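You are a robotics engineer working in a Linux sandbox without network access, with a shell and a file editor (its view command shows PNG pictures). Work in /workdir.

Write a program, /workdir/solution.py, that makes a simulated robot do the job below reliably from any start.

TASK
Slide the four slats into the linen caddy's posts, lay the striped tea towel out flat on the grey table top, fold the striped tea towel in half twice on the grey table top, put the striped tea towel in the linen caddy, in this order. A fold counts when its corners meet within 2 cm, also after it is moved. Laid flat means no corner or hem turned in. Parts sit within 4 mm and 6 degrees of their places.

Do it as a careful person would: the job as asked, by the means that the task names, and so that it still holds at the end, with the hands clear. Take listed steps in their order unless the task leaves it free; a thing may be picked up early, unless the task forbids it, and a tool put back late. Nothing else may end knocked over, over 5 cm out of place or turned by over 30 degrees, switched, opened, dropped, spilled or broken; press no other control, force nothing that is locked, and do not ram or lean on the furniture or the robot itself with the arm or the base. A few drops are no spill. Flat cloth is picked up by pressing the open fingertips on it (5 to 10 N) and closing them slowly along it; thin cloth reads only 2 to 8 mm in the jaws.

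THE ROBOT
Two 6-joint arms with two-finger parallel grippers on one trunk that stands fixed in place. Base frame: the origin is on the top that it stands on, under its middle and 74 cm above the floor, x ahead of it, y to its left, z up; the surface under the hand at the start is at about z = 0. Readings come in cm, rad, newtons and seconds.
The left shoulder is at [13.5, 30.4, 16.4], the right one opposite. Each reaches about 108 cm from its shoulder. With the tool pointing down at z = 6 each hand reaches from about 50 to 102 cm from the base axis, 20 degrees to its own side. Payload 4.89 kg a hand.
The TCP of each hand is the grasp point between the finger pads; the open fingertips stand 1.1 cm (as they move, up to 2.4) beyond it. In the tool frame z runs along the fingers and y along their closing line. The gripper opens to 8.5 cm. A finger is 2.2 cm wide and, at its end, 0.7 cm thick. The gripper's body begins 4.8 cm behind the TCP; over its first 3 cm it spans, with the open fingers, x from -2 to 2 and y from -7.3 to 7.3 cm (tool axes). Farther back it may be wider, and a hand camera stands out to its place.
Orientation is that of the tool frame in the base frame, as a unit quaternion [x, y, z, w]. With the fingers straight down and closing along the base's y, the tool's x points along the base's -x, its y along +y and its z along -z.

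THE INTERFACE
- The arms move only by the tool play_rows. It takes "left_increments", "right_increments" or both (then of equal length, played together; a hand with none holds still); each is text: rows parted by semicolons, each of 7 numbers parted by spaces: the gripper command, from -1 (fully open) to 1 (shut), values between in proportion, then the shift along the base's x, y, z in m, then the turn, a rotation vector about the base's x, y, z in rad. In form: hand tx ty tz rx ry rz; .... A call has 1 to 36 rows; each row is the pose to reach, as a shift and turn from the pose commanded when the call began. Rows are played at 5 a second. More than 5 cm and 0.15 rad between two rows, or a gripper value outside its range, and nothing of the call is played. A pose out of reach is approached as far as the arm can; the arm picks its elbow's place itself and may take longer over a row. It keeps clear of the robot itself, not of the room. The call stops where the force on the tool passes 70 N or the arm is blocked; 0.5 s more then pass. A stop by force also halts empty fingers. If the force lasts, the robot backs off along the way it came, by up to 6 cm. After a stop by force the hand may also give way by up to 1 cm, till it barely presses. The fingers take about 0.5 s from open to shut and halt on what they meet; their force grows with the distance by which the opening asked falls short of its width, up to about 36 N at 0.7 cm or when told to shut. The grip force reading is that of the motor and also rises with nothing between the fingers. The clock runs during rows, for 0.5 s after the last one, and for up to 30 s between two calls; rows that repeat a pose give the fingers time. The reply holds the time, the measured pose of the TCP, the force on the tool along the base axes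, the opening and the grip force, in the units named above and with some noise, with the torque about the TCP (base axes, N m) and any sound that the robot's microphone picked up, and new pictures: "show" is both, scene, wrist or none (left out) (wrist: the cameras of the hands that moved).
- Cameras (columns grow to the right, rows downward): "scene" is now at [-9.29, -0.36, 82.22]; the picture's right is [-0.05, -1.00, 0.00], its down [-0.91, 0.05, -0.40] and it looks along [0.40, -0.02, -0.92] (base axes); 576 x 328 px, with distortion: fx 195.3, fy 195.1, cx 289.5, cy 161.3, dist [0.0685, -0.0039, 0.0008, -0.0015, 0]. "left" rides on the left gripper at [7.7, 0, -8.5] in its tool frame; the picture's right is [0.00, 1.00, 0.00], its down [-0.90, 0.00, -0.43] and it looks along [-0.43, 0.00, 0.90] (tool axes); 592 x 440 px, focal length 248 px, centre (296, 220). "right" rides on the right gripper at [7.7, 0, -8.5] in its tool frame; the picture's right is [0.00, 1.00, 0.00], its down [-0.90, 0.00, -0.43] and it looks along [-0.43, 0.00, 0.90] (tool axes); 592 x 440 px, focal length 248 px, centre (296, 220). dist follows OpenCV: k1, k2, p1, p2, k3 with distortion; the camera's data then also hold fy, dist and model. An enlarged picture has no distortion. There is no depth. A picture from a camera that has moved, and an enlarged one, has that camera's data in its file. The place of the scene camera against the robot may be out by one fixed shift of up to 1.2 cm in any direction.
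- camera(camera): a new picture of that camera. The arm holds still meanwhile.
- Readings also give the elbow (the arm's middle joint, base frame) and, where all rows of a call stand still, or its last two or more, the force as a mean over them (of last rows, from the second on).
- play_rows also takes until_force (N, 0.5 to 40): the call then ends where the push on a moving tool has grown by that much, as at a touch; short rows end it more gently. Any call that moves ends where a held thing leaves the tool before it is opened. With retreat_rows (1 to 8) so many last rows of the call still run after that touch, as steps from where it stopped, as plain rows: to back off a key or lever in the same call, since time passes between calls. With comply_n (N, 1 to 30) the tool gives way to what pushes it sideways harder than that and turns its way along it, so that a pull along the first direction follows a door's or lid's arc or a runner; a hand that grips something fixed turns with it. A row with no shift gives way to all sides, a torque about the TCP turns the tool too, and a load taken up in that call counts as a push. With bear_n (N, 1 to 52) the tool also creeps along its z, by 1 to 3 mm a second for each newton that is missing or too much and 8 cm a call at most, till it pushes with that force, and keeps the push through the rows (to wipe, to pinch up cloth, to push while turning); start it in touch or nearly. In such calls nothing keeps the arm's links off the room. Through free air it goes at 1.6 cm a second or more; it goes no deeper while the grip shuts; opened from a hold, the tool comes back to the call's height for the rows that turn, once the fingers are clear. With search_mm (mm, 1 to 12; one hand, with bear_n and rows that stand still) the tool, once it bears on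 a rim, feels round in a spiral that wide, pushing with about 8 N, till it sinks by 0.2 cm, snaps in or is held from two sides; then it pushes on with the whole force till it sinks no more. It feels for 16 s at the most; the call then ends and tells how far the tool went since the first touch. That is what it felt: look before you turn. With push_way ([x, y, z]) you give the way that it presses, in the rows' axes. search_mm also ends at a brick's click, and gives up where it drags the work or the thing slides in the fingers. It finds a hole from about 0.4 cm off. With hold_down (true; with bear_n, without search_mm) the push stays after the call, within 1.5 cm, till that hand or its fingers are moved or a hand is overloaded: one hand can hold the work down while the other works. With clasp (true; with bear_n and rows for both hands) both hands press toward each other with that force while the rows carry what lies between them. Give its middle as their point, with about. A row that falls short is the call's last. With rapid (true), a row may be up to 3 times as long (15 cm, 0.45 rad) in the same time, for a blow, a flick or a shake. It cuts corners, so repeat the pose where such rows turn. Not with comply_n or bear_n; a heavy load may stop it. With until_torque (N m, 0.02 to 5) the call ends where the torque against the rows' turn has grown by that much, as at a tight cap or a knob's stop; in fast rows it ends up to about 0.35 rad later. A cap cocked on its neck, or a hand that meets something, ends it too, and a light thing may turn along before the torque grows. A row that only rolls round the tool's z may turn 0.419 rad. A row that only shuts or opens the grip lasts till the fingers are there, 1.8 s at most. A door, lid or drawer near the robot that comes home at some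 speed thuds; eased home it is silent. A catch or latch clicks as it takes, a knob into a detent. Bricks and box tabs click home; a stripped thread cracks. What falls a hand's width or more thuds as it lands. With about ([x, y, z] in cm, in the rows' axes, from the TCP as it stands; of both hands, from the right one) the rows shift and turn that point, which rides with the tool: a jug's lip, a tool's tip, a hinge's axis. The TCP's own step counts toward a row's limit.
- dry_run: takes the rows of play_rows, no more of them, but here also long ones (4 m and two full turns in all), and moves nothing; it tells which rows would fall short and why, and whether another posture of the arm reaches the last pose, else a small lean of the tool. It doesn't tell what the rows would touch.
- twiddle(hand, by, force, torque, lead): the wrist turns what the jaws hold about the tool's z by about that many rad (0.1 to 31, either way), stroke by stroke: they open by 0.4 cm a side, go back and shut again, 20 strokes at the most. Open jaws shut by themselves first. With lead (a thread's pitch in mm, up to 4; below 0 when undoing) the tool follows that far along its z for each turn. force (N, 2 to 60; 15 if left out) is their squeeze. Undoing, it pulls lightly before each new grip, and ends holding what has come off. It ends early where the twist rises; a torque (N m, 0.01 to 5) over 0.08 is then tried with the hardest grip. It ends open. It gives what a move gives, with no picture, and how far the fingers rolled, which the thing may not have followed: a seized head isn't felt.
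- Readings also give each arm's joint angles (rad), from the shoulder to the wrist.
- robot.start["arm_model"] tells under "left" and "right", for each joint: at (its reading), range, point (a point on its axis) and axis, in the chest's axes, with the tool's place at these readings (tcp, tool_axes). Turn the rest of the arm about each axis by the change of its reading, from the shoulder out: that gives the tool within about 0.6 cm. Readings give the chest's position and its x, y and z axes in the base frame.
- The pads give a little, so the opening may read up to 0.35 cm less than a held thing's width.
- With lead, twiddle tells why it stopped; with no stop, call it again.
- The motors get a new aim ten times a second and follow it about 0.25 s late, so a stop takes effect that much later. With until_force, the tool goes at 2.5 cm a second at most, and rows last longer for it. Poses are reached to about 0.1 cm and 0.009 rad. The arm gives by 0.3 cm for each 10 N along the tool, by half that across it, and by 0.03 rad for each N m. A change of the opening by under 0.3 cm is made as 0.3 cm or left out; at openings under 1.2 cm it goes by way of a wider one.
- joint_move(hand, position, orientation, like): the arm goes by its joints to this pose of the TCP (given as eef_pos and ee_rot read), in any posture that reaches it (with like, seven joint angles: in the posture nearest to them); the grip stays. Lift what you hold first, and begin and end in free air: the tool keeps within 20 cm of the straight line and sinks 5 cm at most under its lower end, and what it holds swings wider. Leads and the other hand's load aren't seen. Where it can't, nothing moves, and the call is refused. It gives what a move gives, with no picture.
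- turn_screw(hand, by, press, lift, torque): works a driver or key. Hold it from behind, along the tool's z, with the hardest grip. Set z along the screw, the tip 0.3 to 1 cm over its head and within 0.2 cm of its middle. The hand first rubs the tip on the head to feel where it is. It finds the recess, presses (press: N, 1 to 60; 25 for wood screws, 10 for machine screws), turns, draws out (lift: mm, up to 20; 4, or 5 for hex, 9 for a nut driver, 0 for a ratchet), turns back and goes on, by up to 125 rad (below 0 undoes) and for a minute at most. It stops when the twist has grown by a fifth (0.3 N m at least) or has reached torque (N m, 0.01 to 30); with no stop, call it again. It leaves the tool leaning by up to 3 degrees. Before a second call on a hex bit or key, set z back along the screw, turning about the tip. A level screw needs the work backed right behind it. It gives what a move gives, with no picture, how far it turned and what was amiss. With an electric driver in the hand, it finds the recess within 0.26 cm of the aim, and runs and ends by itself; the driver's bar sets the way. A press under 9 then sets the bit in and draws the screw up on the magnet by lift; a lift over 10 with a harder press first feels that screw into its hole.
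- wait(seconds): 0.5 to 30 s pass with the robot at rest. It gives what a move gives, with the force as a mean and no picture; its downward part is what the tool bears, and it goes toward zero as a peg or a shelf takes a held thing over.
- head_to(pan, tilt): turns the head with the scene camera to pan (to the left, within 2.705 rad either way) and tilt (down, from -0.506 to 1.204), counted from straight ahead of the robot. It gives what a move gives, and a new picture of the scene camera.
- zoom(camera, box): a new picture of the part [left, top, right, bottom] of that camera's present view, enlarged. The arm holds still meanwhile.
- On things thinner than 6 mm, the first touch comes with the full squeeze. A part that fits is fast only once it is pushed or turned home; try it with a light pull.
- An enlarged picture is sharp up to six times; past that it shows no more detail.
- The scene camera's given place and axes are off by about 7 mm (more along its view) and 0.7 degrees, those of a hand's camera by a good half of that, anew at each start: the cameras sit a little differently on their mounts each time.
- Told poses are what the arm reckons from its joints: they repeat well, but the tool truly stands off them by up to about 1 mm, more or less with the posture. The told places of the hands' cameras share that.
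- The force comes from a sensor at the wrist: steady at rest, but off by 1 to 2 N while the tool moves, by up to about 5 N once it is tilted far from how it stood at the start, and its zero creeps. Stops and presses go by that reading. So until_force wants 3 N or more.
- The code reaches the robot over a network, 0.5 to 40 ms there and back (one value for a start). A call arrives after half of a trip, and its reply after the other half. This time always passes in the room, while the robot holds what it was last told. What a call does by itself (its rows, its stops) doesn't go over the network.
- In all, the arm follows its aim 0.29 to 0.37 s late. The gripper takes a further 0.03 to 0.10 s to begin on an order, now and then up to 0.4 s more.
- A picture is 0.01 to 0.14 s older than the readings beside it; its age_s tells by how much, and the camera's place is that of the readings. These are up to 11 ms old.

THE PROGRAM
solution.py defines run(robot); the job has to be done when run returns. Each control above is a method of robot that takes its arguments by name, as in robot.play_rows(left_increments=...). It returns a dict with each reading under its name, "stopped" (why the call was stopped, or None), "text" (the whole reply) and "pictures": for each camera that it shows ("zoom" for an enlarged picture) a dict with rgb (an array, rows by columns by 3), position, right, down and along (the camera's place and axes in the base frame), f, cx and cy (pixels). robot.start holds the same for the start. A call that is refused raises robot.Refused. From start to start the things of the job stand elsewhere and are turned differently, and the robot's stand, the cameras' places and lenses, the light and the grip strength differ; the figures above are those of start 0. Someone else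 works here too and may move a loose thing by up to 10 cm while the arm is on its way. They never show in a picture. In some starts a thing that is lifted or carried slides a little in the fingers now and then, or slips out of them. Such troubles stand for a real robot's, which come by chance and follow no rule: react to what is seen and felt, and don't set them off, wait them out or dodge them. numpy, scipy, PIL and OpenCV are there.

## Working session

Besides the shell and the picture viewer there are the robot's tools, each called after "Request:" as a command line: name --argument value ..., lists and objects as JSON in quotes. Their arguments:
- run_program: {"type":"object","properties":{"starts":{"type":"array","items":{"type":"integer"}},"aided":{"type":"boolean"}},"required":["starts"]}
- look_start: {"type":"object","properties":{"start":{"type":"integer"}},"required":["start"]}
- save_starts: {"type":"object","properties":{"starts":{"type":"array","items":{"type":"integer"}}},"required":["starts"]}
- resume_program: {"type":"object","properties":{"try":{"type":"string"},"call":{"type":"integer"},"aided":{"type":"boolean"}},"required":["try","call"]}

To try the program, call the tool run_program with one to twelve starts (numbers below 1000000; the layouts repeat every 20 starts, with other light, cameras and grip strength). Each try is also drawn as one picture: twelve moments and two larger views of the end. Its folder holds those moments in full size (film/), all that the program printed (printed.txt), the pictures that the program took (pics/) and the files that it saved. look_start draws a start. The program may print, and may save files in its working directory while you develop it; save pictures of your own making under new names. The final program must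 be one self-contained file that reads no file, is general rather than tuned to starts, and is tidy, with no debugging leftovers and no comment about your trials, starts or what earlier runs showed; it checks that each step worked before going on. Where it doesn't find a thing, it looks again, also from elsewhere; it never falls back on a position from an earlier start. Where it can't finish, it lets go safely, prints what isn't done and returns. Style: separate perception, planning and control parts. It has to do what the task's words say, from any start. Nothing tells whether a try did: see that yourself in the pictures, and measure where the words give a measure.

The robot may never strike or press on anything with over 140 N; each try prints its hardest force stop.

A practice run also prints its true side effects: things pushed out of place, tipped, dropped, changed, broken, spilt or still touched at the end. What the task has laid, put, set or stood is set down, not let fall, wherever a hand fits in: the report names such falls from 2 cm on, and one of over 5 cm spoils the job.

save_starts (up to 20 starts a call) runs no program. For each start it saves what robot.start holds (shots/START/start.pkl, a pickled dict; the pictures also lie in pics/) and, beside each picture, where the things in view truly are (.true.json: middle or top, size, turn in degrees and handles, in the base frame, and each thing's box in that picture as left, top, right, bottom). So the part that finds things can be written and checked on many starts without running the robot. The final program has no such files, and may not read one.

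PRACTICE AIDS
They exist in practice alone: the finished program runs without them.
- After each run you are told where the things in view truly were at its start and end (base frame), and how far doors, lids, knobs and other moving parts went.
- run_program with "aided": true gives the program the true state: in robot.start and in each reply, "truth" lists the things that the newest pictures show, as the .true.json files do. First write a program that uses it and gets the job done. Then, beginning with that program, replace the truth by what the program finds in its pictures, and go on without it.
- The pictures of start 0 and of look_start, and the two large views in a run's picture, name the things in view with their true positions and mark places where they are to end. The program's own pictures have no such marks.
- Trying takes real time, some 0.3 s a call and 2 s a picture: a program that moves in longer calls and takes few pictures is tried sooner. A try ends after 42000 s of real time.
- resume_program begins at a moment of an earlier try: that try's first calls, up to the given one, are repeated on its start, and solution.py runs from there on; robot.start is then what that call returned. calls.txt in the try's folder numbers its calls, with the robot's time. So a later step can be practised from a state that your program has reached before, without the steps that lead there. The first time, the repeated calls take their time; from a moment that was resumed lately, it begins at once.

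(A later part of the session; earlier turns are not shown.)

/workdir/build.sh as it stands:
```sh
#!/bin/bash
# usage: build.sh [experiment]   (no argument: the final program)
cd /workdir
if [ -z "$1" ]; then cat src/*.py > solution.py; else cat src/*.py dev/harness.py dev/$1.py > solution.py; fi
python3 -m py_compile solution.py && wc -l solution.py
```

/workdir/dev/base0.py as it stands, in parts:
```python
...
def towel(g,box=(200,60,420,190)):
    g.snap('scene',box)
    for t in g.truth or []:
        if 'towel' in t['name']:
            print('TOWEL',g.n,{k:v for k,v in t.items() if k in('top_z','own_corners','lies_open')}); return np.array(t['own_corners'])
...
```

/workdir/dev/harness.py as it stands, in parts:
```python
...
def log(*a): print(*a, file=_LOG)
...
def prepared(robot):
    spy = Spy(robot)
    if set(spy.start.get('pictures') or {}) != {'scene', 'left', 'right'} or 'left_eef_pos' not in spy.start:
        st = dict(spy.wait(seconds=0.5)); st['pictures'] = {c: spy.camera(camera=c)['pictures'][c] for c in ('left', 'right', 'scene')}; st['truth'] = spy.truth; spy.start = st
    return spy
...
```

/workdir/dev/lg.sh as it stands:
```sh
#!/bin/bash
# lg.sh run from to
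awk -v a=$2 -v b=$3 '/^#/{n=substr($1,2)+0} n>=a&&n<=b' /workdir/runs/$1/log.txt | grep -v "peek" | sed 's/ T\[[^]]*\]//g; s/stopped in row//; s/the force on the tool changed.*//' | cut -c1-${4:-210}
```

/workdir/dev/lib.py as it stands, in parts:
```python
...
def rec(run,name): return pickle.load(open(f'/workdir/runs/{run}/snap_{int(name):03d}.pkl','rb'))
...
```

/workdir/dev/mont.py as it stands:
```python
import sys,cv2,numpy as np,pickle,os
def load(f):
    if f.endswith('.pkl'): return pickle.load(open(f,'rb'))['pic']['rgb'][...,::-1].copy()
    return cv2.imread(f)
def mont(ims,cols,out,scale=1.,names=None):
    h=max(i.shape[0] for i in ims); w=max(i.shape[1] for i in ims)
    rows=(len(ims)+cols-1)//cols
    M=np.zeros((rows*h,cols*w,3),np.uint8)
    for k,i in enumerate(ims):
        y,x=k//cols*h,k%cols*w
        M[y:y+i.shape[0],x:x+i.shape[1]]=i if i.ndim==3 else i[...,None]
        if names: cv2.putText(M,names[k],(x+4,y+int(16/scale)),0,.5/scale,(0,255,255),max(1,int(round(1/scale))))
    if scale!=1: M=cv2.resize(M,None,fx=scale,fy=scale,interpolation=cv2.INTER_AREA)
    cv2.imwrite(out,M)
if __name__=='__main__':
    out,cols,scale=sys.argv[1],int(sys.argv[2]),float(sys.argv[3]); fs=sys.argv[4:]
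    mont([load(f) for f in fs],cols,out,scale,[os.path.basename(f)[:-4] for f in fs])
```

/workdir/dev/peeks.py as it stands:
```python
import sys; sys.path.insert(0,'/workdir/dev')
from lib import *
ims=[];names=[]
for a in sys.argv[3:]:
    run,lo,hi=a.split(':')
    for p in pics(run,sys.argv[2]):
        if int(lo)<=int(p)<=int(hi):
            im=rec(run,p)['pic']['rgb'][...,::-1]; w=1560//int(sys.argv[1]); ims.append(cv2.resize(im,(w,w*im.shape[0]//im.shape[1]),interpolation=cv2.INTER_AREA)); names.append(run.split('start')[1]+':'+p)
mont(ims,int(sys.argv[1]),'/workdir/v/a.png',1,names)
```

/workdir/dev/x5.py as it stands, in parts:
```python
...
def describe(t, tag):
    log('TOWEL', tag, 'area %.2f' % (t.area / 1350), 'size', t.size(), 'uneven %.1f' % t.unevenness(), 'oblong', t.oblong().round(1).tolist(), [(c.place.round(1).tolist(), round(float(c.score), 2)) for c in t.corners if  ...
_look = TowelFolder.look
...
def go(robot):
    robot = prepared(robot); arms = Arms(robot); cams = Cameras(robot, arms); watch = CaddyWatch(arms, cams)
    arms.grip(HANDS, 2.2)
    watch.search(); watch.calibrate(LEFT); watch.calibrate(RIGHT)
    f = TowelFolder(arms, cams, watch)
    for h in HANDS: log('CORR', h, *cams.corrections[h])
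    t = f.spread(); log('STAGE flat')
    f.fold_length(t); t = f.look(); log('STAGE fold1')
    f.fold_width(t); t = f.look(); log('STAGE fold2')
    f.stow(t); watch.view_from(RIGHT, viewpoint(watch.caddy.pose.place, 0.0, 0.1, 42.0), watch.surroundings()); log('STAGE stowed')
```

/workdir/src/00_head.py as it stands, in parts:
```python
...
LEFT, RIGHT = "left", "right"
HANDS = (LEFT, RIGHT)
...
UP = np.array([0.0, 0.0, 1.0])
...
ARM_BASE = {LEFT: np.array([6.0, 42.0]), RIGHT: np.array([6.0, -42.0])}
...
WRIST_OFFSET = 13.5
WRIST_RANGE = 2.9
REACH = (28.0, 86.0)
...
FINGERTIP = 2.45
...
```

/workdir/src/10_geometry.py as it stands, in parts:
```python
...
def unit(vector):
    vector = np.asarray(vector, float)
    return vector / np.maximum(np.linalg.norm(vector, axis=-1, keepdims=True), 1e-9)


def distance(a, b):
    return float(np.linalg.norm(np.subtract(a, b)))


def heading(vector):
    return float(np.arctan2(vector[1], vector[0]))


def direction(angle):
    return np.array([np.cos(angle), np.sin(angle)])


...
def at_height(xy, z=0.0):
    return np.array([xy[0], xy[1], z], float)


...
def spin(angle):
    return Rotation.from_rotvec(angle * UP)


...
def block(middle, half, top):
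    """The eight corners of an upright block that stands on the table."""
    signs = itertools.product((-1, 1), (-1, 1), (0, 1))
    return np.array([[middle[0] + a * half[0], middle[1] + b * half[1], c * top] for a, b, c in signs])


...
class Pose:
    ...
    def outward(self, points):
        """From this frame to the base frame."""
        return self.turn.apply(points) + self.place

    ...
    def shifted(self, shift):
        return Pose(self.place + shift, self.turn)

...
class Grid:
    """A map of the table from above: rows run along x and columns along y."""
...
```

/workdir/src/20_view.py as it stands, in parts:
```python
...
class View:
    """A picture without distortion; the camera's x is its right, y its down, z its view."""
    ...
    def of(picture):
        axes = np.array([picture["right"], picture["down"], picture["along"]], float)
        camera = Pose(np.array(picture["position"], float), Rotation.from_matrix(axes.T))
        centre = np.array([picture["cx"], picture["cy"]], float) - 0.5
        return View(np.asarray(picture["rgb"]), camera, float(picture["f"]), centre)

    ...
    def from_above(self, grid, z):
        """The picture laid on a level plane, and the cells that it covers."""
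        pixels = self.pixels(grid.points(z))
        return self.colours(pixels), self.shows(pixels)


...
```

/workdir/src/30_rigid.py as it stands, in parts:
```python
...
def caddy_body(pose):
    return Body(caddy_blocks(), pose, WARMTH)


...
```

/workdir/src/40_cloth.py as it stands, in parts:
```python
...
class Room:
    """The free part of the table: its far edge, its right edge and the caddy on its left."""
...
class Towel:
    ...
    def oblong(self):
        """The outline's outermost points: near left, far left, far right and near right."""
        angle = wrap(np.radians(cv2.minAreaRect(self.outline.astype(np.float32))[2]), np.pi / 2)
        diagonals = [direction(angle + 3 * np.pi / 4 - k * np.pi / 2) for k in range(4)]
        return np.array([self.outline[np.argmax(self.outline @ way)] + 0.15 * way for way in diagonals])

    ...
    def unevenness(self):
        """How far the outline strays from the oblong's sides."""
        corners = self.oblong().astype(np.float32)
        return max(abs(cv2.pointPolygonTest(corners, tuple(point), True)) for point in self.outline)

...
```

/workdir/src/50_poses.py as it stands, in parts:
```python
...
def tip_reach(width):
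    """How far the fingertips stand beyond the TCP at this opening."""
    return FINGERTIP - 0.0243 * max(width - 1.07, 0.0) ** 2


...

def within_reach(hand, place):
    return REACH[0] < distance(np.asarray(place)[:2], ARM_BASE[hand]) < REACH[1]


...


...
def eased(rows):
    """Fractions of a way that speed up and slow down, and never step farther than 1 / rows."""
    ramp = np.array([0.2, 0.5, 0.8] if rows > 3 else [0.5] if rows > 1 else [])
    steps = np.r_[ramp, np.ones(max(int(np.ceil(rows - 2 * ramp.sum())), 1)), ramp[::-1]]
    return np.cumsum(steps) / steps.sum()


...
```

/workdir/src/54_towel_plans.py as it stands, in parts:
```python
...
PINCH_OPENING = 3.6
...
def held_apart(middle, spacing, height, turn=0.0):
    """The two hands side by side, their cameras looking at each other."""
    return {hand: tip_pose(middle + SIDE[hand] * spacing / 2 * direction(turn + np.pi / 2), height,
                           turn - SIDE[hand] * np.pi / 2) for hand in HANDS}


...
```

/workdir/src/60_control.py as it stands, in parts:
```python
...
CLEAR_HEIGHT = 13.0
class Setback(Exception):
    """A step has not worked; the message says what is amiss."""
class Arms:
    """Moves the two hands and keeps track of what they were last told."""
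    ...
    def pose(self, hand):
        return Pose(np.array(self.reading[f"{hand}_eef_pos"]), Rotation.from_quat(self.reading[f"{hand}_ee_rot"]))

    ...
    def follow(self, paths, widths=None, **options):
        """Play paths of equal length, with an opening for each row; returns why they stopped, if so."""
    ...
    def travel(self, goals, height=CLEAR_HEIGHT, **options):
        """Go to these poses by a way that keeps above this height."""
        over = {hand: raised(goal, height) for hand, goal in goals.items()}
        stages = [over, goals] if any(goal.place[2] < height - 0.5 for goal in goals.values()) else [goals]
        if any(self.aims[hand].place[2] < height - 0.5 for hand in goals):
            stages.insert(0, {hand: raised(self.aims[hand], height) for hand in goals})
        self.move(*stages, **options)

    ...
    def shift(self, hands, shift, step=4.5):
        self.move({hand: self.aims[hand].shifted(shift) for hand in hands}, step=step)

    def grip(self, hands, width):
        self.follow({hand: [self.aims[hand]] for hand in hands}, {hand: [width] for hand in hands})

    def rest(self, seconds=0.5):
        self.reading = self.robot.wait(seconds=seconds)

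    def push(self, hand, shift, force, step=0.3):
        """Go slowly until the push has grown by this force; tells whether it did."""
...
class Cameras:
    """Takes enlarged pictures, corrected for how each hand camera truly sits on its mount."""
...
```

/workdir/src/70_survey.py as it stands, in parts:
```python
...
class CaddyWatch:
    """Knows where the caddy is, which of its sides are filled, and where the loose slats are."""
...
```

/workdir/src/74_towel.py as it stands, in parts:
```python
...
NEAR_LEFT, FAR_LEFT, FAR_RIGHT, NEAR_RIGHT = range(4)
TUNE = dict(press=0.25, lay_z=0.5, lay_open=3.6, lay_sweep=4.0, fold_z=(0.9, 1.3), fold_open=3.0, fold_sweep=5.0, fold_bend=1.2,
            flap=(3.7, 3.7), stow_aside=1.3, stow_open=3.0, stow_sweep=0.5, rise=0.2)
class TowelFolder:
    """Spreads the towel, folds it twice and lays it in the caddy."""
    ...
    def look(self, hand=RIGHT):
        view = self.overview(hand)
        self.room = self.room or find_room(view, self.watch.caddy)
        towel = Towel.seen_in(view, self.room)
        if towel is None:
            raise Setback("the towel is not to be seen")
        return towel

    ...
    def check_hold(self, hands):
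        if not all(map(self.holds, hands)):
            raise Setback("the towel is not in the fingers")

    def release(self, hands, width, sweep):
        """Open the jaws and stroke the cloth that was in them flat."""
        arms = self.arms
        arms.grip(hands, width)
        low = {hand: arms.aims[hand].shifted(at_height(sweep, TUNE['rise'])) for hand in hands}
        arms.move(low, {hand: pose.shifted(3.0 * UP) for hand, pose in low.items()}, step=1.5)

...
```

View /workdir/v/a.png

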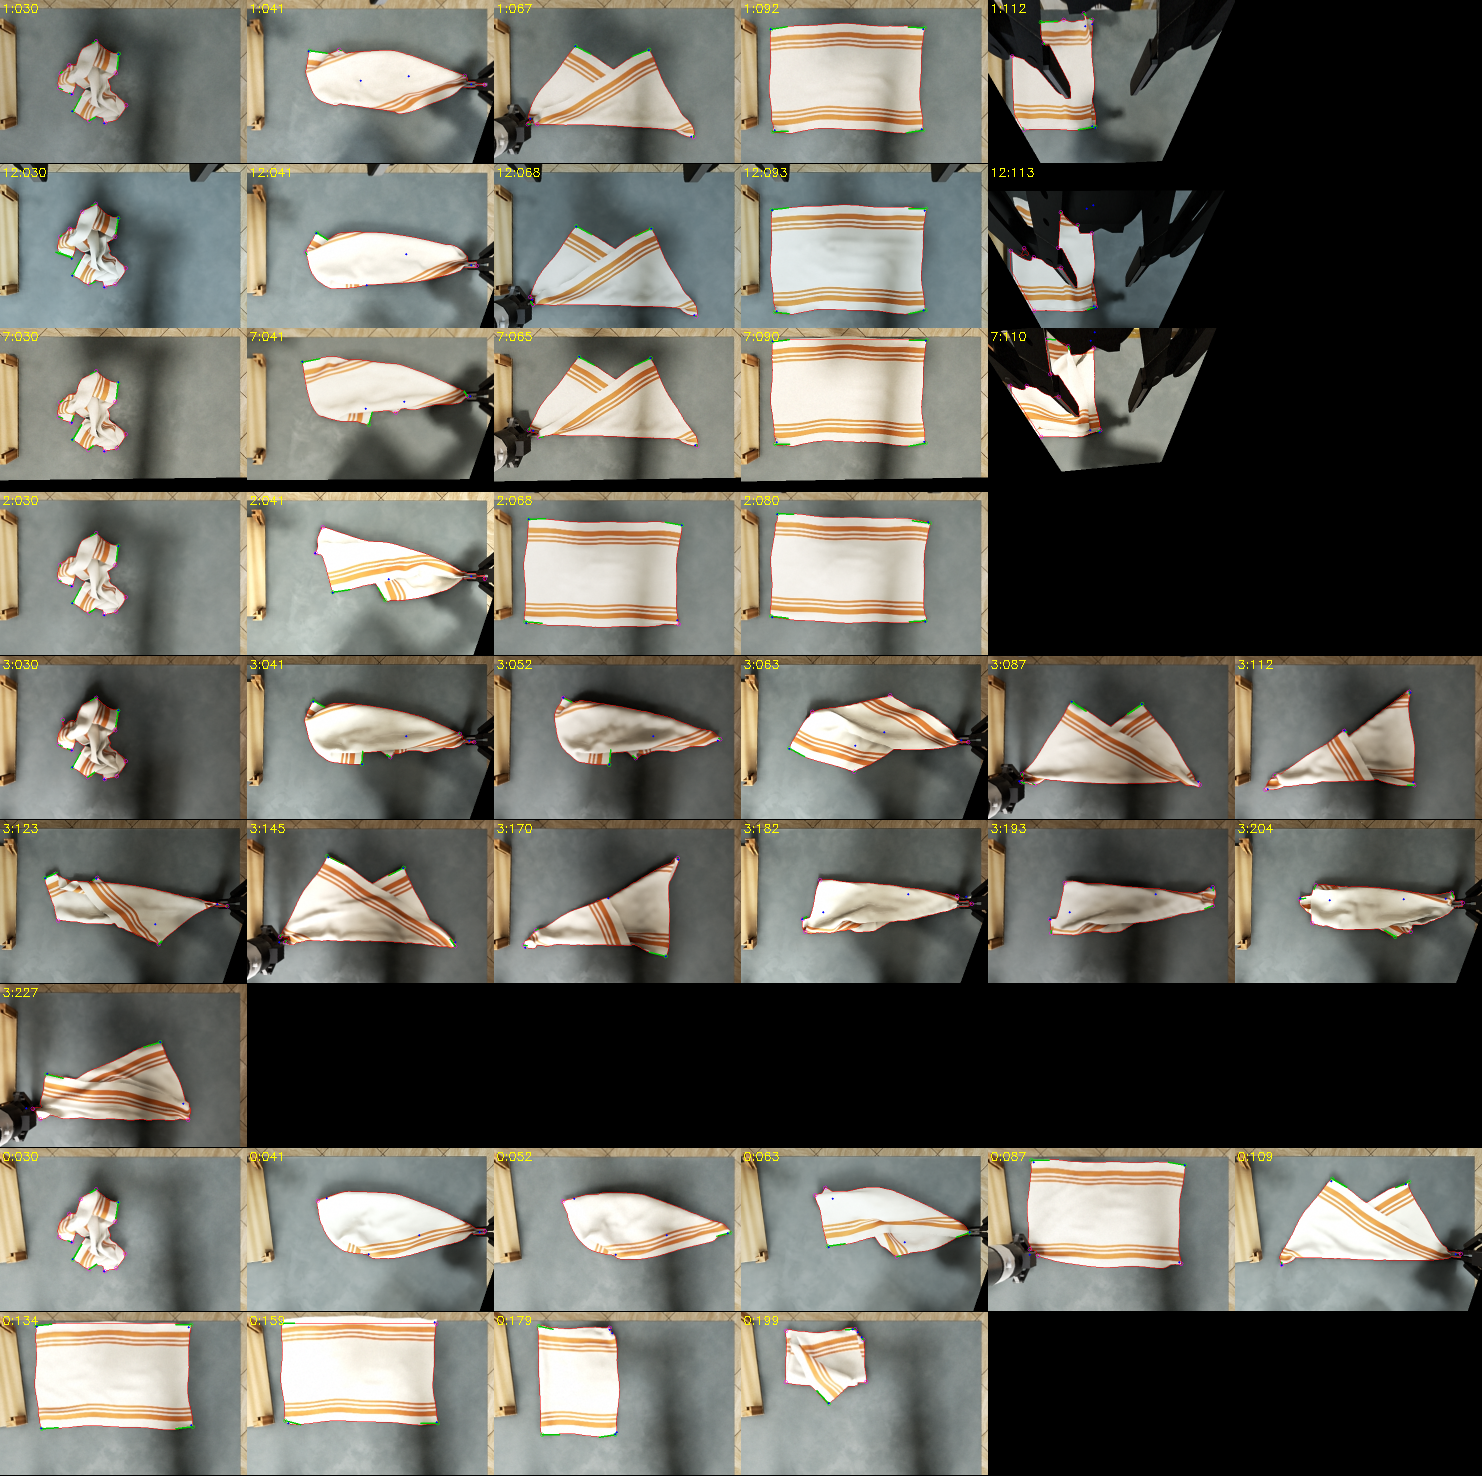

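```bash
cd /workdir && python3 - <<'E'
import re
p='src/50_poses.py'; s=open(p).read()
s=s.replace('''def within_reach(hand, place):
    return REACH[0] < distance(np.asarray(place)[:2], ARM_BASE[hand]) < REACH[1]
''','''def within_reach(hand, place):
    return REACH[0] < distance(np.asarray(place)[:2], ARM_BASE[hand]) < REACH[1]


def reach_to_spare(hand, place):
    """How much farther out a hand could go at this height, with its fingers down."""
    stretched = np.sqrt(max(ARM_LENGTH ** 2 - (place[2] + 7.0) ** 2, 0.0)) + 10.0
    return np.hypot(stretched, WRIST_OFFSET) - distance(place[:2], ARM_BASE[hand])
''')
open(p,'w').write(s)
p='src/00_head.py'; s=open(p).read()
s=s.replace("WRIST_OFFSET = 13.5\n","ARM_LENGTH = 80.0\nWRIST_OFFSET = 13.5\n")
open(p,'w').write(s)
E
cat > dev/x6.py <<'E'
SHOW_TOWEL = True
@dataclass(frozen=True)
class Rail:
    middle: np.ndarray
    spacing: float
    height: float
    turn: float = 0.0
    @staticmethod
    def between(poses):
        left, right = (poses[hand].place for hand in HANDS)
        return Rail((left + right)[:2] / 2, distance(left, right), (left + right)[2] / 2 - FINGERTIP, heading(left - right) - np.pi / 2)
    def poses(self):
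        return held_apart(self.middle, self.spacing, self.height, self.turn)
    def numbers(self):
        return np.r_[self.middle, self.spacing, self.height, self.turn]
def rail_paths(rails, step):
    stages = []
    for a, b in zip(rails, rails[1:]):
        change = b.numbers() - a.numbers()
        rows = max(np.linalg.norm(change[:4]) + abs(change[4]) * a.spacing / 2, 32 * abs(change[4])) / step
        for part in eased(rows):
            x, y, *rest = a.numbers() + part * change
            stages.append(Rail(np.array([x, y]), *rest).poses())
    return {hand: [stage[hand] for stage in stages] for hand in HANDS}
def describe(t, tag):
    log('TOWEL', tag, 'area %.2f' % (t.area / 1350), 'size', t.size(), 'uneven %.1f' % t.unevenness(), 'oblong', t.oblong().round(1).tolist(), [(c.place.round(1).tolist(), round(float(c.score), 2)) for c in t.corners if c.score > 0.3]); return t
_look = TowelFolder.look
TowelFolder.look = lambda self, *a: describe(_look(self, *a), '')
def peek(self, hands):
    for h in hands: self.cameras.look(h, self.arms.pose(h).outward(block((0, 0), (3, 7), 0.1) + [0, 0, 3]))
def scene(self):
    m = Rail.between(self.arms.aims); self.cameras.look('scene', block(m.middle, (22, 26), m.height + 4))
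def crease_pinches(towel, aside):
    c = towel.oblong()
    near, far = (c[NEAR_LEFT] + c[NEAR_RIGHT]) / 2, (c[FAR_LEFT] + c[FAR_RIGHT]) / 2
    way = unit(far - near); near, far = near + aside * way, far - aside * way
    while reach_to_spare(LEFT, at_height(far, CLEAR_HEIGHT)) < 0: far = far - 0.2 * way
    while distance(near, ARM_BASE[RIGHT]) < 27: near = near + 0.2 * way
    return Rail((near + far) / 2, distance(near, far), 0.0, heading(way) - np.pi / 2)
def carry(self, *rails, step=2.5):
    s = self.arms.follow(rail_paths([Rail.between(self.arms.aims), *rails], step))
    if s: raise Setback(s)
    self.check_hold(HANDS)
def pinch(self, poses, width=PINCH_OPENING):
    arms = self.arms
    arms.travel({hand: pose.shifted(1.5 * UP) for hand, pose in poses.items()}, width=width)
    for hand in poses:
        arms.push(hand, -2.8 * UP, 4.0)
    parts = np.linspace(0.0, 1.0, int(width / 0.55) + 1); widths = width * (1 - parts)
    depths = P['press'] - 0.06 * parts - 0.02 * (np.arange(len(parts)) % 2) + tip_reach(width) - [tip_reach(w) for w in widths]
    arms.follow({hand: [arms.aims[hand].shifted(-depth * UP) for depth in depths] for hand in poses}, {hand: widths for hand in poses})
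    arms.shift(poses, 1.5 * UP)
    self.check_hold(poses)
TowelFolder.pinch = pinch
def fold(self, towel, n):
    arms, room = self.arms, self.room
    size = towel.size(); drop, breadth = (size[1] + size[3]) / 4, (size[0] + size[2]) / 2
    rail = crease_pinches(towel, P['aside'][n])
    offset = (rail.middle - towel.oblong().mean(axis=0)) @ direction(rail.turn + np.pi / 2)
    self.pinch(rail.poses(), P['w'][n]); peek(self, HANDS)
    y = room.left - 4.0 - breadth / 2 + offset
    up = replace(rail, middle=np.array([rail.middle[0], max(y, rail.middle[1])]), height=drop + 2.0)
    carry(self, up, step=2.0); scene(self)
    out = Rail(np.array([room.far + 3.0, y]), rail.spacing, drop + 2.0)
    while reach_to_spare(LEFT, out.poses()[LEFT].place) < 0: out = replace(out, middle=out.middle - [0.5, 0])
    carry(self, replace(out, middle=np.array([50.0, y])), out); arms.rest(); scene(self)
    carry(self, replace(out, middle=out.middle - [2.0, 0], height=drop * 0.45), replace(out, middle=np.array([36.0, y]), height=P['z'][n]), step=2.0)
    peek(self, HANDS); arms.grip(HANDS, 3.0); peek(self, HANDS)
    self.release(HANDS, 3.0, np.array([-5.0, 0.0]))
def run(robot):
    try: go(robot)
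    except Setback as e: print('FAILED', e)
def setup(robot):
    robot = prepared(robot); arms = Arms(robot); cams = Cameras(robot, arms); watch = CaddyWatch(arms, cams)
    cams.corrections[LEFT] = np.array([0.1855311370001148, 0.6363435080982724, -0.09748756785998249, -0.00168070632743552, 0.004189659541022817, -0.0069116379815663785])
    cams.corrections[RIGHT] = np.array([0.19112100426210593, -0.241395678374685, 0.28310448218549716, -0.0007959129251565775, 0.00205269980932993, 0.003400883933600777])
    watch.caddy = caddy_body(Pose(np.array([46.42, 8.08, 0]), spin(np.radians(0.83))))
    f = TowelFolder(arms, cams, watch); f.room = Room(67.14, -71.05, watch.caddy)
    return f
P = dict(press=0.28, aside=(1.5, 1.5), w=(5.0, 5.0), z=(0.6, 0.9))
TUNE['rise'] = 0.0
def go(robot):
    f = setup(robot)
    t = f.look(); fold(f, t, 0); t = f.look(); log('STAGE fold1')
    fold(f, t, 1); t = f.look(); log('STAGE fold2')
E
./build.sh x6
```

```text
1786 solution.py
```

Request:
resume_program --try "015_start1" --call 92 --aided true

```text
start 1: the program ran to its end; ended at 283 s after 53 calls; force stops 0; side effects: none; picture: runs/016_start1/film.png
truly, at the start (base frame, cm): linen caddy middle [46.4, 8.1, 3.2], turned 91.0 degrees; long green slat middle [46.7, 23.8, 3.3], turned -177.0 degrees; short green slat middle [46.6, 27.2, 3.3], turned -177.0 degrees; short green slat middle [46.4, 30.5, 3.3], turned -177.0 degrees; long green slat middle [46.2, 33.9, 3.3], turned -177.0 degrees; striped tea towel middle [44.3, -27.4, 2.1], its own corners [[32.4, -29.8, 0.1], [35.9, -20.3, 0.1], [41.0, -20.1, 0.1], [53.1, -34.0, 0.1]], 21% lying open; grey table top top [27.0, -11.0, 0.0], turned 90.0 degrees; linen caddy top [46.4, 8.1,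 0.8], turned 91.0 degrees; slat rack middle [46.5, 28.9, 1.1], turned 93.0 degrees
truly, at the end (base frame, cm): linen caddy middle [46.4, 8.1, 3.2], turned 91.0 degrees; long green slat middle [46.7, 23.8, 3.3], turned -177.0 degrees; short green slat middle [46.6, 27.2, 3.3], turned -177.0 degrees; short green slat middle [46.4, 30.5, 3.3], turned -177.0 degrees; long green slat middle [46.2, 33.9, 3.3], turned -177.0 degrees; striped tea towel middle [40.3, -19.7, 0.5], its own corners [[47.8, -8.0, 1.9], [47.9, -9.2, 0.1], [49.2, -11.2, 0.1], [49.7, -9.9, 0.1]], 27% lying open; grey table top top [27.0, -11.0, 0.0], turned 90.0 degrees; linen caddy top [46.4, 8.1, 0.8], turned 91.0 degrees; slat rack middle [46.5, 28.9, 1.1], turned 93.0 degrees
```

```bash
cd /workdir; dev/lg.sh 016_start1 0 100 | cut -c1-230; python3 dev/peeks.py 6 '' 016_start1:5:100
```

```text
#1 t=173.0 go/setup/prepared | l [47.95, 41.96, 29.96] y-0.2 F[-0.3, 0.1, -0.5] op8.48 | r [49.37, -32.85, 44.48] y0.1 F[0.0, 0.3, -0.7] op8.52 
#2 PIC left go/setup/prepared ([[30.5, -52.8, 1.6], [60.6, -53.3, 1.2], [60.6, -7.5, 0.1], [30.2, -8.7, 1.9]], 0.99, 1.9)
#3 PIC right go/setup/prepared ([[30.5, -52.8, 1.6], [60.6, -53.3, 1.2], [60.6, -7.5, 0.1], [30.2, -8.7, 1.9]], 0.99, 1.9)
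#4 PIC scene go/setup/prepared ([[30.5, -52.8, 1.6], [60.6, -53.3, 1.2], [60.6, -7.5, 0.1], [30.2, -8.7, 1.9]], 0.99, 1.9)
#5 t=173.9 go/look/overview/travel/move | l [48.05, 42.04, 30.06] y0.3 F[-0.4, 0.2, -0.4] op8.48 | r [49.35, -32.94, 44.45] y0.1 F[0.4, 0.3, -0.6] op8.52 
#6 t=174.9 go/look/overview/rest | l [48.06, 42.03, 30.06] y0.3 F[-0.3, 0.2, -0.6] op8.48 | r [49.36, -32.94, 44.45] y0.1 F[0.3, 0.0, -0.5] op8.52 
#7 PIC right go/look/overview/look ([[30.5, -52.8, 1.6], [60.6, -53.3, 1.2], [60.6, -7.5, 0.1], [30.2, -8.7, 1.9]], 0.99, 1.9)
TOWEL  area 1.07 size [31.08 46.21 31.18 45.41] uneven 1.4 oblong [[29.7, -7.9], [60.8, -7.5], [61.2, -53.7], [30.0, -53.3]] [([30.1, -53.2], 1.03), ([61.1, -53.6], 1.02), ([60.7, -7.6], 1.0), ([29.6, -8.2], 0.
#8 t=181.8 go/fold/pinch/travel/move | l [56.52, -30.6, 3.96] y-179.9 F[-0.1, 0.4, 0.0] op5.0 | r [31.36, -30.61, 3.92] y-0.3 F[0.5, 0.6, -0.1] op5.0 
#9 t=184.2 go/fold/pinch/push | l [56.57, -30.6, 2.28] y-179.9 F[-0.3, 0.1, 1.2] op5.0 STOP  9 (left hand): 
#10 t=186.3 go/fold/pinch/push | r [31.39, -30.58, 2.26] y-0.3 F[-0.3, 0.9, 2.1] op5.0 STOP  8 (right hand): 
#11 t=201.0 go/fold/pinch | l [56.58, -30.63, 2.56] y-179.9 F[-0.2, 0.5, 3.1] op0.2 | r [31.39, -30.59, 2.57] y-0.3 F[-5.5, 1.9, 25.4] op0.24 
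#12 t=201.9 go/fold/pinch/shift/move | l [56.51, -30.62, 3.96] y-179.8 F[-0.4, 0.1, -0.4] op0.2 | r [31.32, -30.58, 3.94] y-0.3 F[0.4, 0.6, -0.5] op0.24 
#15 t=205.9 go/fold/carry | l [56.58, -24.94, 27.34] y-179.8 F[-0.4, -0.1, -0.9] op0.2 | r [31.28, -24.92, 27.35] y-0.3 F[0.4, 0.5, -0.4] op0.24 
#16 PIC scene go/fold/scene/look ([[30.4, -26.7, 3.9], [60.3, -25.4, 3.6], [60.2, -25.0, 3.8], [32.0, -22.0, 4.3]], 0.07, 26.4)
#17 t=213.6 go/fold/carry | l [69.2, -12.36, 27.34] y-89.8 F[-0.5, -0.1, -0.4] op0.2 | r [69.08, -37.52, 27.31] y89.7 F[0.1, 0.3, -0.2] op0.24 
#18 t=214.6 go/fold/rest | l [69.18, -12.36, 27.36] y-89.8 F[-0.4, -0.3, -0.5] op0.2 | r [69.06, -37.53, 27.32] y89.7 F[0.1, 0.3, -0.2] op0.24 
#19 PIC scene go/fold/scene/look ([[71.1, -38.5, 3.9], [70.2, -8.5, 3.7], [69.7, -8.7, 3.7], [66.4, -37.0, 4.3]], 0.07, 26.4)
#20 t=221.5 go/fold/carry | l [36.09, -12.38, 3.05] y-89.8 F[0.6, 0.1, 0.4] op0.2 | r [36.0, -37.5, 3.06] y89.7 F[0.6, 1.3, 0.7] op0.24 
#23 t=222.6 go/fold/grip | l [36.08, -12.38, 3.04] y-89.8 F[0.3, 0.4, 0.2] op2.99 | r [36.0, -37.5, 3.06] y89.7 F[0.5, 0.6, -0.3] op3.04 
#26 t=223.5 go/fold/release/grip | l [36.08, -12.38, 3.04] y-89.8 F[0.2, 0.7, 0.1] op2.99 | r [36.0, -37.5, 3.06] y89.7 F[0.3, 0.3, -0.3] op3.04 
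#27 t=226.2 go/fold/release/move | l [31.07, -12.4, 5.99] y-89.8 F[-0.2, 0.3, -0.4] op2.99 | r [30.96, -37.48, 6.08] y89.7 F[0.3, 0.8, -0.1] op3.04 
#28 t=230.9 go/look/overview/travel/move | l [48.05, 42.01, 29.99] y0.2 F[-0.2, -0.1, -0.3] op8.52 | r [49.29, -32.9, 44.45] y-0.3 F[-0.4, 0.1, -0.5] op8.52 
#29 t=231.9 go/look/overview/rest | l [48.06, 42.01, 29.97] y0.2 F[-0.2, -0.1, -0.7] op8.52 | r [49.28, -32.91, 44.45] y-0.3 F[-0.5, 0.1, -0.5] op8.52 
#30 PIC right go/look/overview/look ([[56.4, -38.6, 2.5], [57.4, -8.4, 1.3], [57.1, -8.4, 0.4], [56.2, -39.6, 0.1]], 0.52, 2.5)
TOWEL  area 0.55 size [23.16 31.34 23.28 31.67] uneven 1.0 oblong [[34.6, -6.8], [57.7, -8.0], [57.2, -39.3], [33.9, -38.5]] [([34.1, -38.4], 1.06), ([57.1, -39.2], 0.99), ([57.6, -8.1], 0.99), ([34.7, -6.9], 1
STAGE fold1
#31 t=238.8 go/fold/pinch/travel/move | l [56.08, -23.61, 3.93] y177.7 F[-0.3, 0.0, 0.3] op5.03 | r [35.78, -22.71, 3.95] y-2.6 F[0.1, 0.4, 0.1] op5.03 
#32 t=241.1 go/fold/pinch/push | l [56.02, -23.63, 2.4] y177.7 F[-0.6, 0.4, 1.5] op5.03 STOP  8 (left hand): 
#33 t=243.3 go/fold/pinch/push | r [35.81, -22.73, 2.31] y-2.6 F[0.5, 0.5, 2.1] op5.03 STOP  9 (right hand): 
#34 t=253.2 go/fold/pinch | l [56.03, -23.64, 2.73] y177.7 F[-0.2, -0.1, 2.3] op0.56 | r [35.75, -22.73, 2.66] y-2.7 F[0.8, 0.7, 1.3] op0.2 
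#35 t=254.2 go/fold/pinch/shift/move | l [55.98, -23.63, 4.01] y177.7 F[-0.3, -0.1, -0.4] op0.56 | r [35.73, -22.73, 3.94] y-2.7 F[0.5, 0.7, -0.5] op0.2 
#38 t=257.3 go/fold/carry | l [56.03, -19.95, 20.24] y177.7 F[-0.8, -0.2, -0.7] op0.56 | r [35.76, -19.06, 20.16] y-2.6 F[0.6, 0.3, -0.6] op0.2 
#39 PIC scene go/fold/scene/look ([[57.7, -21.9, 4.4], [57.5, -19.0, 5.2], [56.1, -19.0, 3.6], [56.7, -18.9, 3.7]], 0.1, 19.6)
#40 t=265.2 go/fold/carry | l [70.17, -9.41, 20.2] y-89.8 F[-0.7, -0.3, -0.4] op0.53 | r [70.15, -29.59, 20.17] y89.6 F[-0.2, 1.0, -0.1] op0.2 
#41 t=266.2 go/fold/rest | l [70.17, -9.41, 20.19] y-89.8 F[-0.9, -0.3, -0.6] op0.53 | r [70.13, -29.59, 20.18] y89.6 F[-0.3, 1.0, -0.3] op0.2 
#42 PIC scene go/fold/scene/look ([[71.8, -7.7, 4.6], [68.9, -8.0, 5.3], [69.0, -9.7, 3.6], [68.8, -9.0, 3.7]], 0.09, 19.6)
#43 t=272.8 go/fold/carry | l [36.0, -9.39, 3.38] y-89.8 F[0.1, -0.6, -0.1] op0.53 | r [36.0, -29.63, 3.43] y89.6 F[1.2, 0.8, 2.4] op0.2 
#46 t=274.1 go/fold/grip | l [36.0, -9.4, 3.38] y-89.8 F[-0.2, -0.2, -0.5] op3.04 | r [35.99, -29.63, 3.32] y89.6 F[-0.1, 0.3, 0.9] op2.99 
#49 t=275.0 go/fold/release/grip | l [36.0, -9.4, 3.38] y-89.8 F[0.0, 0.0, -0.3] op3.04 | r [35.99, -29.63, 3.32] y89.6 F[-0.1, 0.6, 0.9] op2.99 
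#50 t=277.7 go/fold/release/move | l [31.04, -9.44, 6.36] y-89.8 F[0.2, 0.1, -0.3] op3.04 | r [30.99, -29.6, 6.37] y89.6 F[0.1, 0.1, -0.4] op2.99 
#51 t=282.2 go/look/overview/travel/move | l [48.01, 42.01, 30.04] y0.1 F[-0.2, -0.1, -0.6] op8.52 | r [49.28, -32.97, 44.42] y0.1 F[-0.5, 0.0, -1.2] op8.52 
#52 t=283.2 go/look/overview/rest | l [48.02, 41.99, 30.05] y0.1 F[-0.2, -0.1, -0.6] op8.52 | r [49.27, -32.97, 44.42] y0.1 F[-0.7, 0.1, -1.1] op8.52 
#53 PIC right go/look/overview/look ([[47.8, -8.0, 1.9], [47.9, -9.2, 0.1], [49.2, -11.2, 0.1], [49.7, -9.9, 0.1]], 0.27, 2.6)
TOWEL  area 0.29 size [15.63 25.18 14.72 21.72] uneven 2.1 oblong [[32.6, -8.1], [48.2, -7.3], [45.7, -32.4], [31.2, -29.8]] [([45.4, -32.4], 0.41), ([48.1, -7.4], 0.43)]
STAGE fold2
```

View /workdir/v/a.png

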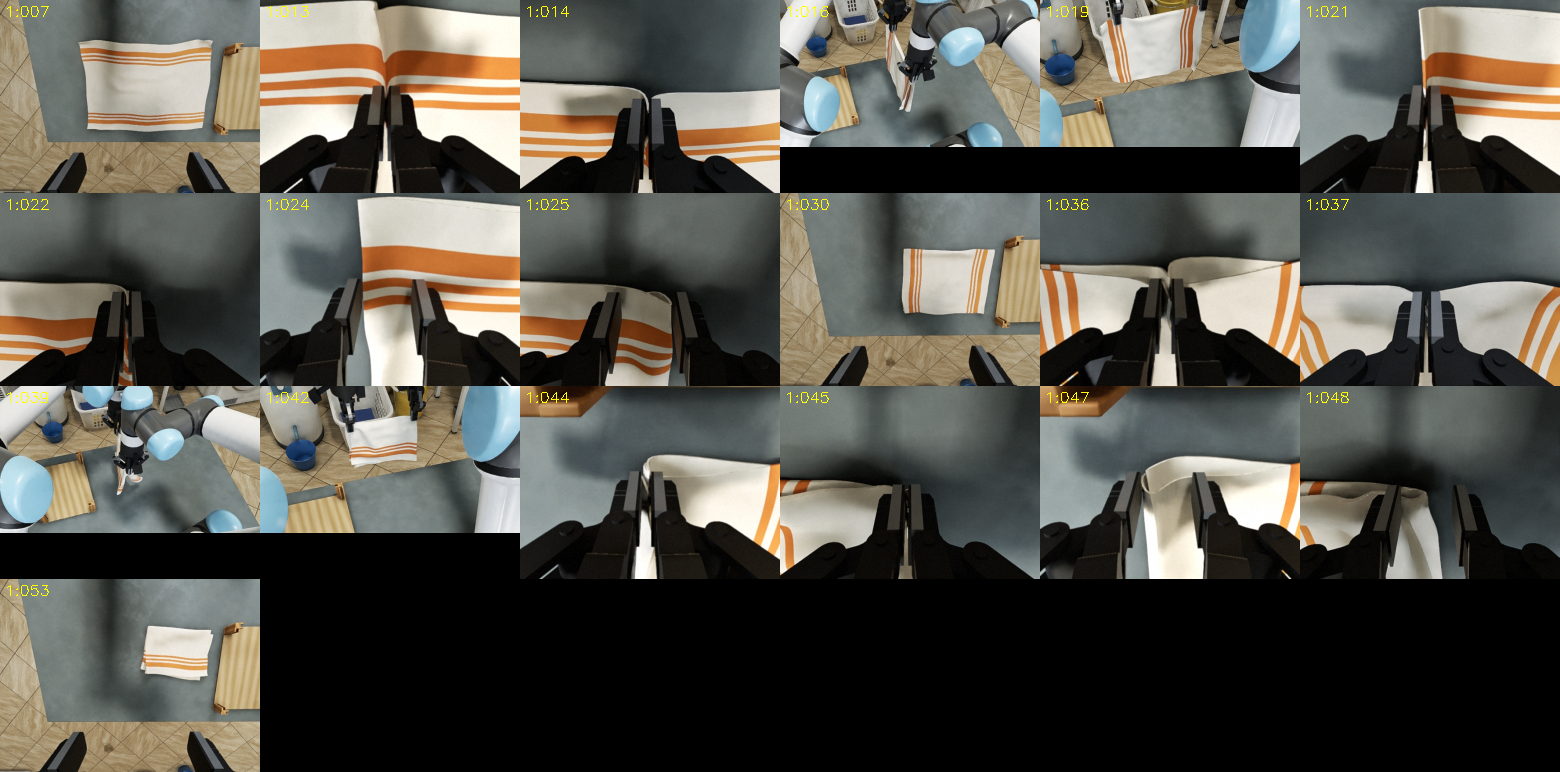

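```bash
cd /workdir && grep peek runs/016_start1/log.txt | grep left | cut -c1-170; grep -n "bear_n" dev/*.py | cut -c1-220; python3 - <<'E'
import sys; sys.path.insert(0,'/workdir/dev')
from lib import *
ims=[rec('016_start1',p)['pic']['rgb'][...,::-1] for p in (36,44,47)]
print([i.shape for i in ims])
v=View.of(rec('016_start1',53)['pic']); print(v.rgb.shape)
g=Grid((27.,-36.),(53.,-3.),0.05); ims.append(v.from_above(g,0.5)[0][::-1,::-1,::-1].astype(np.uint8))
mont([cv2.resize(i,(660,520)) for i in ims],2,'/workdir/v/a.png')
E
```

```text
#13 PIC left go/fold/peek/look ([[30.5, -51.5, 1.6], [60.6, -51.6, 1.2], [60.9, -9.8, 0.1], [30.6, -10.3, 1.9]], 0.92, 3.1)
#21 PIC left go/fold/peek/look ([[56.4, -38.6, 2.5], [57.5, -8.4, 1.3], [57.2, -8.4, 0.4], [56.2, -39.6, 0.1]], 0.49, 2.5)
#24 PIC left go/fold/peek/look ([[56.4, -38.6, 2.5], [57.5, -8.4, 1.3], [57.2, -8.4, 0.4], [56.2, -39.6, 0.1]], 0.51, 2.5)
#36 PIC left go/fold/peek/look ([[57.3, -36.6, 2.2], [57.9, -11.3, 1.3], [57.4, -10.3, 0.4], [56.7, -37.9, 0.1]], 0.45, 3.5)
#44 PIC left go/fold/peek/look ([[49.4, -7.6, 2.1], [48.4, -8.0, 0.1], [49.9, -9.8, 0.1], [50.3, -8.5, 0.1]], 0.25, 3.0)
#47 PIC left go/fold/peek/look ([[49.3, -7.5, 2.1], [48.4, -7.9, 0.1], [49.9, -9.7, 0.1], [50.3, -8.4, 0.1]], 0.25, 2.6)
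dev/base0.py:34:            if s.last['stopped'] or 'bear_n' in kw:
dev/base0.py:62:    if pre: g.move(**{h:(None,)},n=pre,bear_n=f)
dev/base0.py:63:    g.move(**{h:(None,None,1.)},n=n,bear_n=f)
dev/base0.py:81:        if g.last['stopped'] or 'bear_n' in kw:
[(440, 592, 3), (440, 592, 3), (440, 592, 3)]
(440, 592, 3)
```

View /workdir/v/a.png

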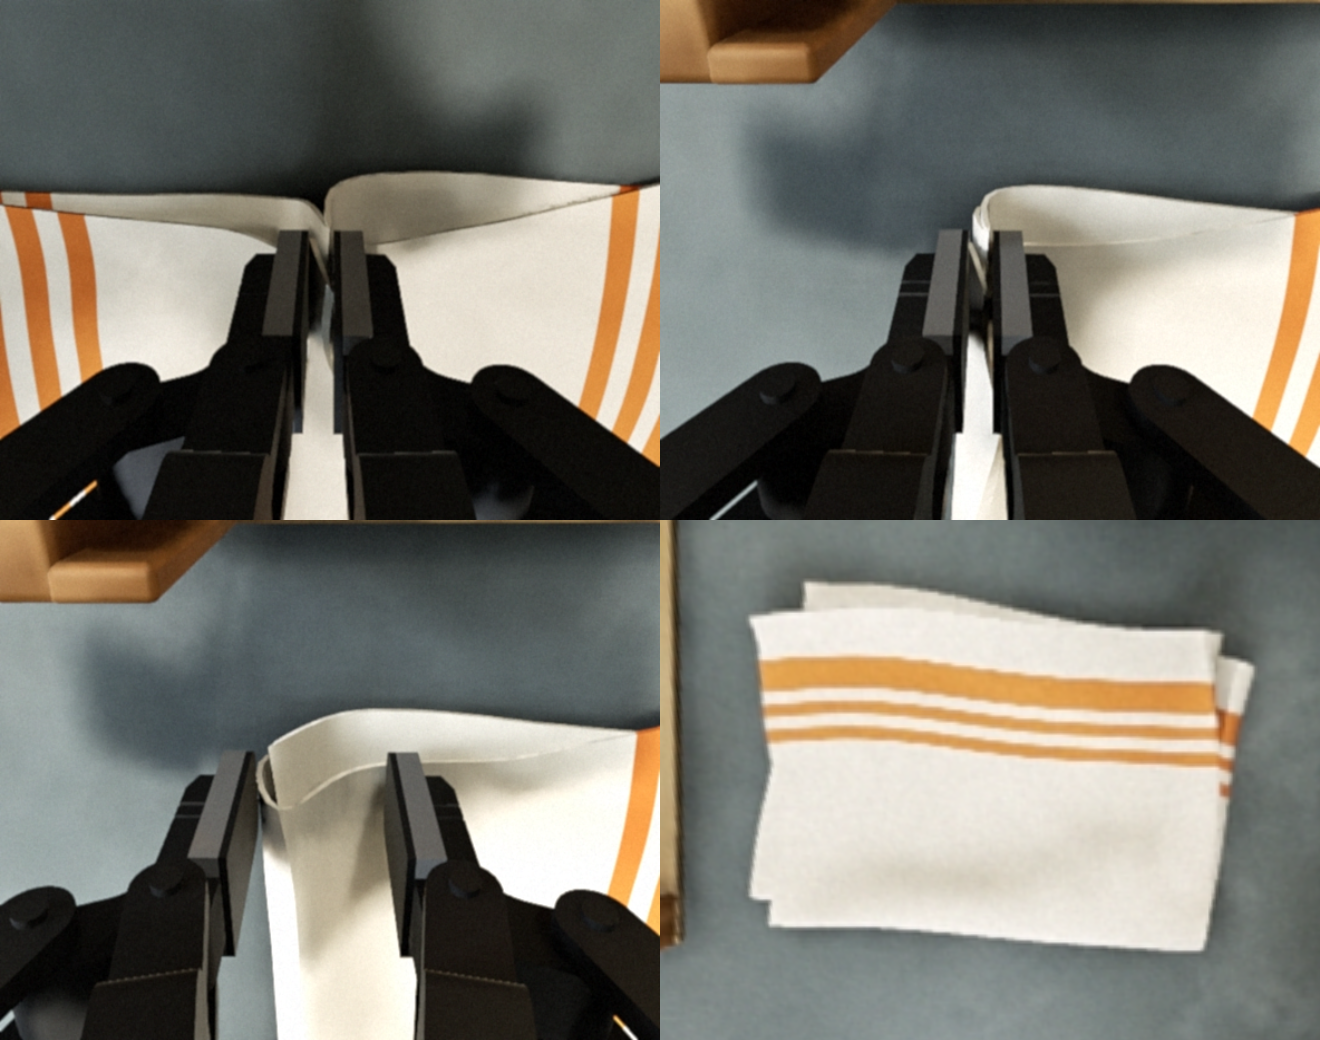

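```bash
cd /workdir && head -3 runs/016_start1/calls.txt | cut -c1-200; wc -l runs/016_start1/calls.txt; grep -n "zoom" runs/016_start1/calls.txt | tail -22 | cut -c1-100
```

```text
1 1.3 s play_rows
2 3.6 s play_rows
3 3.6 s zoom
145 runs/016_start1/calls.txt
86:86 163.4 s zoom
87:87 163.4 s zoom
92:92 171.9 s zoom
99:99 174.9 s zoom
105:105 201.9 s zoom
106:106 201.9 s zoom
108:108 205.9 s zoom
111:111 214.6 s zoom
113:113 221.5 s zoom
114:114 221.5 s zoom
116:116 222.6 s zoom
117:117 222.6 s zoom
122:122 231.9 s zoom
128:128 254.2 s zoom
129:129 254.2 s zoom
131:131 257.3 s zoom
134:134 266.3 s zoom
136:136 272.8 s zoom
137:137 272.8 s zoom
139:139 274.1 s zoom
140:140 274.1 s zoom
145:145 283.2 s zoom
```

```bash
cd /workdir && sed '/^P = dict/,$d' dev/x6.py > dev/x7.py && cat >> dev/x7.py <<'E'
P = dict(press=0.28, aside=1.5, w=5.0, step=0.55, bear=0, single=True, fade=0.06)
N = int(os.path.basename(os.getcwd())[:3])
P.update({17: {}, 18: dict(press=0.55), 19: dict(bear=9), 20: dict(aside=2.5, press=0.4, w=6.5)}[N])
def go(robot):
    f = setup(robot); arms = f.arms; log(P)
    mid, way = np.array([45.9, -23.15]), direction(np.radians(-2.0))
    near, far = mid - (11.6 - 1.5) * way, mid + (11.6 - P['aside']) * way
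    poses = Rail((near + far) / 2, distance(near, far), 0.0, heading(way) - np.pi / 2).poses(); width = P['w']
    arms.travel({hand: pose.shifted(1.5 * UP) for hand, pose in poses.items()}, width=width)
    for hand in poses: arms.push(hand, -2.8 * UP, 4.0)
    peek(f, [LEFT])
    parts = np.linspace(0.0, 1.0, int(width / P['step']) + 1); widths = width * (1 - parts)
    if P['bear']:
        for h in HANDS: arms.follow({h: [arms.aims[h]] * (len(widths) + 4)}, {h: [width] * 4 + list(widths)}, bear_n=P['bear'])
    else:
        depths = P['press'] - P['fade'] * parts - 0.02 * (np.arange(len(parts)) % 2) + tip_reach(width) - [tip_reach(w) for w in widths]
        base = dict(arms.aims)
        for d, w in zip(depths, widths): arms.follow({h: [base[h].shifted(-d * UP)] for h in HANDS}, {h: [w] for h in HANDS})
    peek(f, [LEFT])
    arms.shift(HANDS, 1.5 * UP); peek(f, [LEFT])
    arms.shift(HANDS, 16 * UP, step=2.0); arms.rest(); peek(f, [LEFT])
E
./build.sh x7
```

```text
1801 solution.py
```

Request:
resume_program --try "016_start1" --call 122 --aided true

```text
start 1: the program ran to its end; ended at 267 s after 24 calls; force stops 0; side effects: striped tea towel is still touched; picture: runs/017_start1/film.png
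truly, at the start (base frame, cm): linen caddy middle [46.4, 8.1, 3.2], turned 91.0 degrees; long green slat middle [46.7, 23.8, 3.3], turned -177.0 degrees; short green slat middle [46.6, 27.2, 3.3], turned -177.0 degrees; short green slat middle [46.4, 30.5, 3.3], turned -177.0 degrees; long green slat middle [46.2, 33.9, 3.3], turned -177.0 degrees; striped tea towel middle [44.3, -27.4, 2.1], its own corners [[32.4, -29.8, 0.1], [35.9, -20.3, 0.1], [41.0, -20.1, 0.1], [53.1, -34.0, 0.1]], 21% lying open; grey table top top [27.0, -11.0, 0.0], turned 90.0 degrees; linen caddy top [46.4, 8.1, 0.8], turned 91.0 degrees; slat rack middle [46.5, 28.9, 1.1], turned 93.0 degrees
truly, at the end (base frame, cm): linen caddy middle [46.4, 8.1, 3.2], turned 91.0 degrees; long green slat middle [46.7, 23.8, 3.3], turned -177.0 degrees; short green slat middle [46.6, 27.2, 3.3], turned -177.0 degrees; short green slat middle [46.4, 30.5, 3.3], turned -177.0 degrees; long green slat middle [46.2, 33.9, 3.3], turned -177.0 degrees; striped tea towel middle [46.4, -23.4, 10.8], its own corners [[57.5, -25.0, 4.0], [58.0, -21.6, 5.7], [57.0, -21.7, 3.7], [56.7, -22.1, 3.6]], 10% lying open; grey table top top [27.0, -11.0, 0.0], turned 90.0 degrees; linen caddy top [46.4, 8.1, 0.8], turned 91.0 degrees
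```

Request:
resume_program --try "016_start1" --call 122 --aided true

```text
start 1: the program ran to its end; ended at 262 s after 24 calls; force stops 0; side effects: striped tea towel is still touched; picture: runs/018_start1/film.png
truly, at the start (base frame, cm): linen caddy middle [46.4, 8.1, 3.2], turned 91.0 degrees; long green slat middle [46.7, 23.8, 3.3], turned -177.0 degrees; short green slat middle [46.6, 27.2, 3.3], turned -177.0 degrees; short green slat middle [46.4, 30.5, 3.3], turned -177.0 degrees; long green slat middle [46.2, 33.9, 3.3], turned -177.0 degrees; striped tea towel middle [44.3, -27.4, 2.1], its own corners [[32.4, -29.8, 0.1], [35.9, -20.3, 0.1], [41.0, -20.1, 0.1], [53.1, -34.0, 0.1]], 21% lying open; grey table top top [27.0, -11.0, 0.0], turned 90.0 degrees; linen caddy top [46.4, 8.1, 0.8], turned 91.0 degrees; slat rack middle [46.5, 28.9, 1.1], turned 93.0 degrees
truly, at the end (base frame, cm): linen caddy middle [46.4, 8.1, 3.2], turned 91.0 degrees; long green slat middle [46.7, 23.8, 3.3], turned -177.0 degrees; short green slat middle [46.6, 27.2, 3.3], turned -177.0 degrees; short green slat middle [46.4, 30.5, 3.3], turned -177.0 degrees; long green slat middle [46.2, 33.9, 3.3], turned -177.0 degrees; striped tea towel middle [46.2, -23.3, 10.8], its own corners [[57.7, -24.9, 4.1], [57.4, -21.7, 4.6], [56.1, -21.9, 3.4], [56.6, -22.0, 3.4]], 9% lying open; grey table top top [27.0, -11.0, 0.0], turned 90.0 degrees; linen caddy top [46.4, 8.1, 0.8], turned 91.0 degrees
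```

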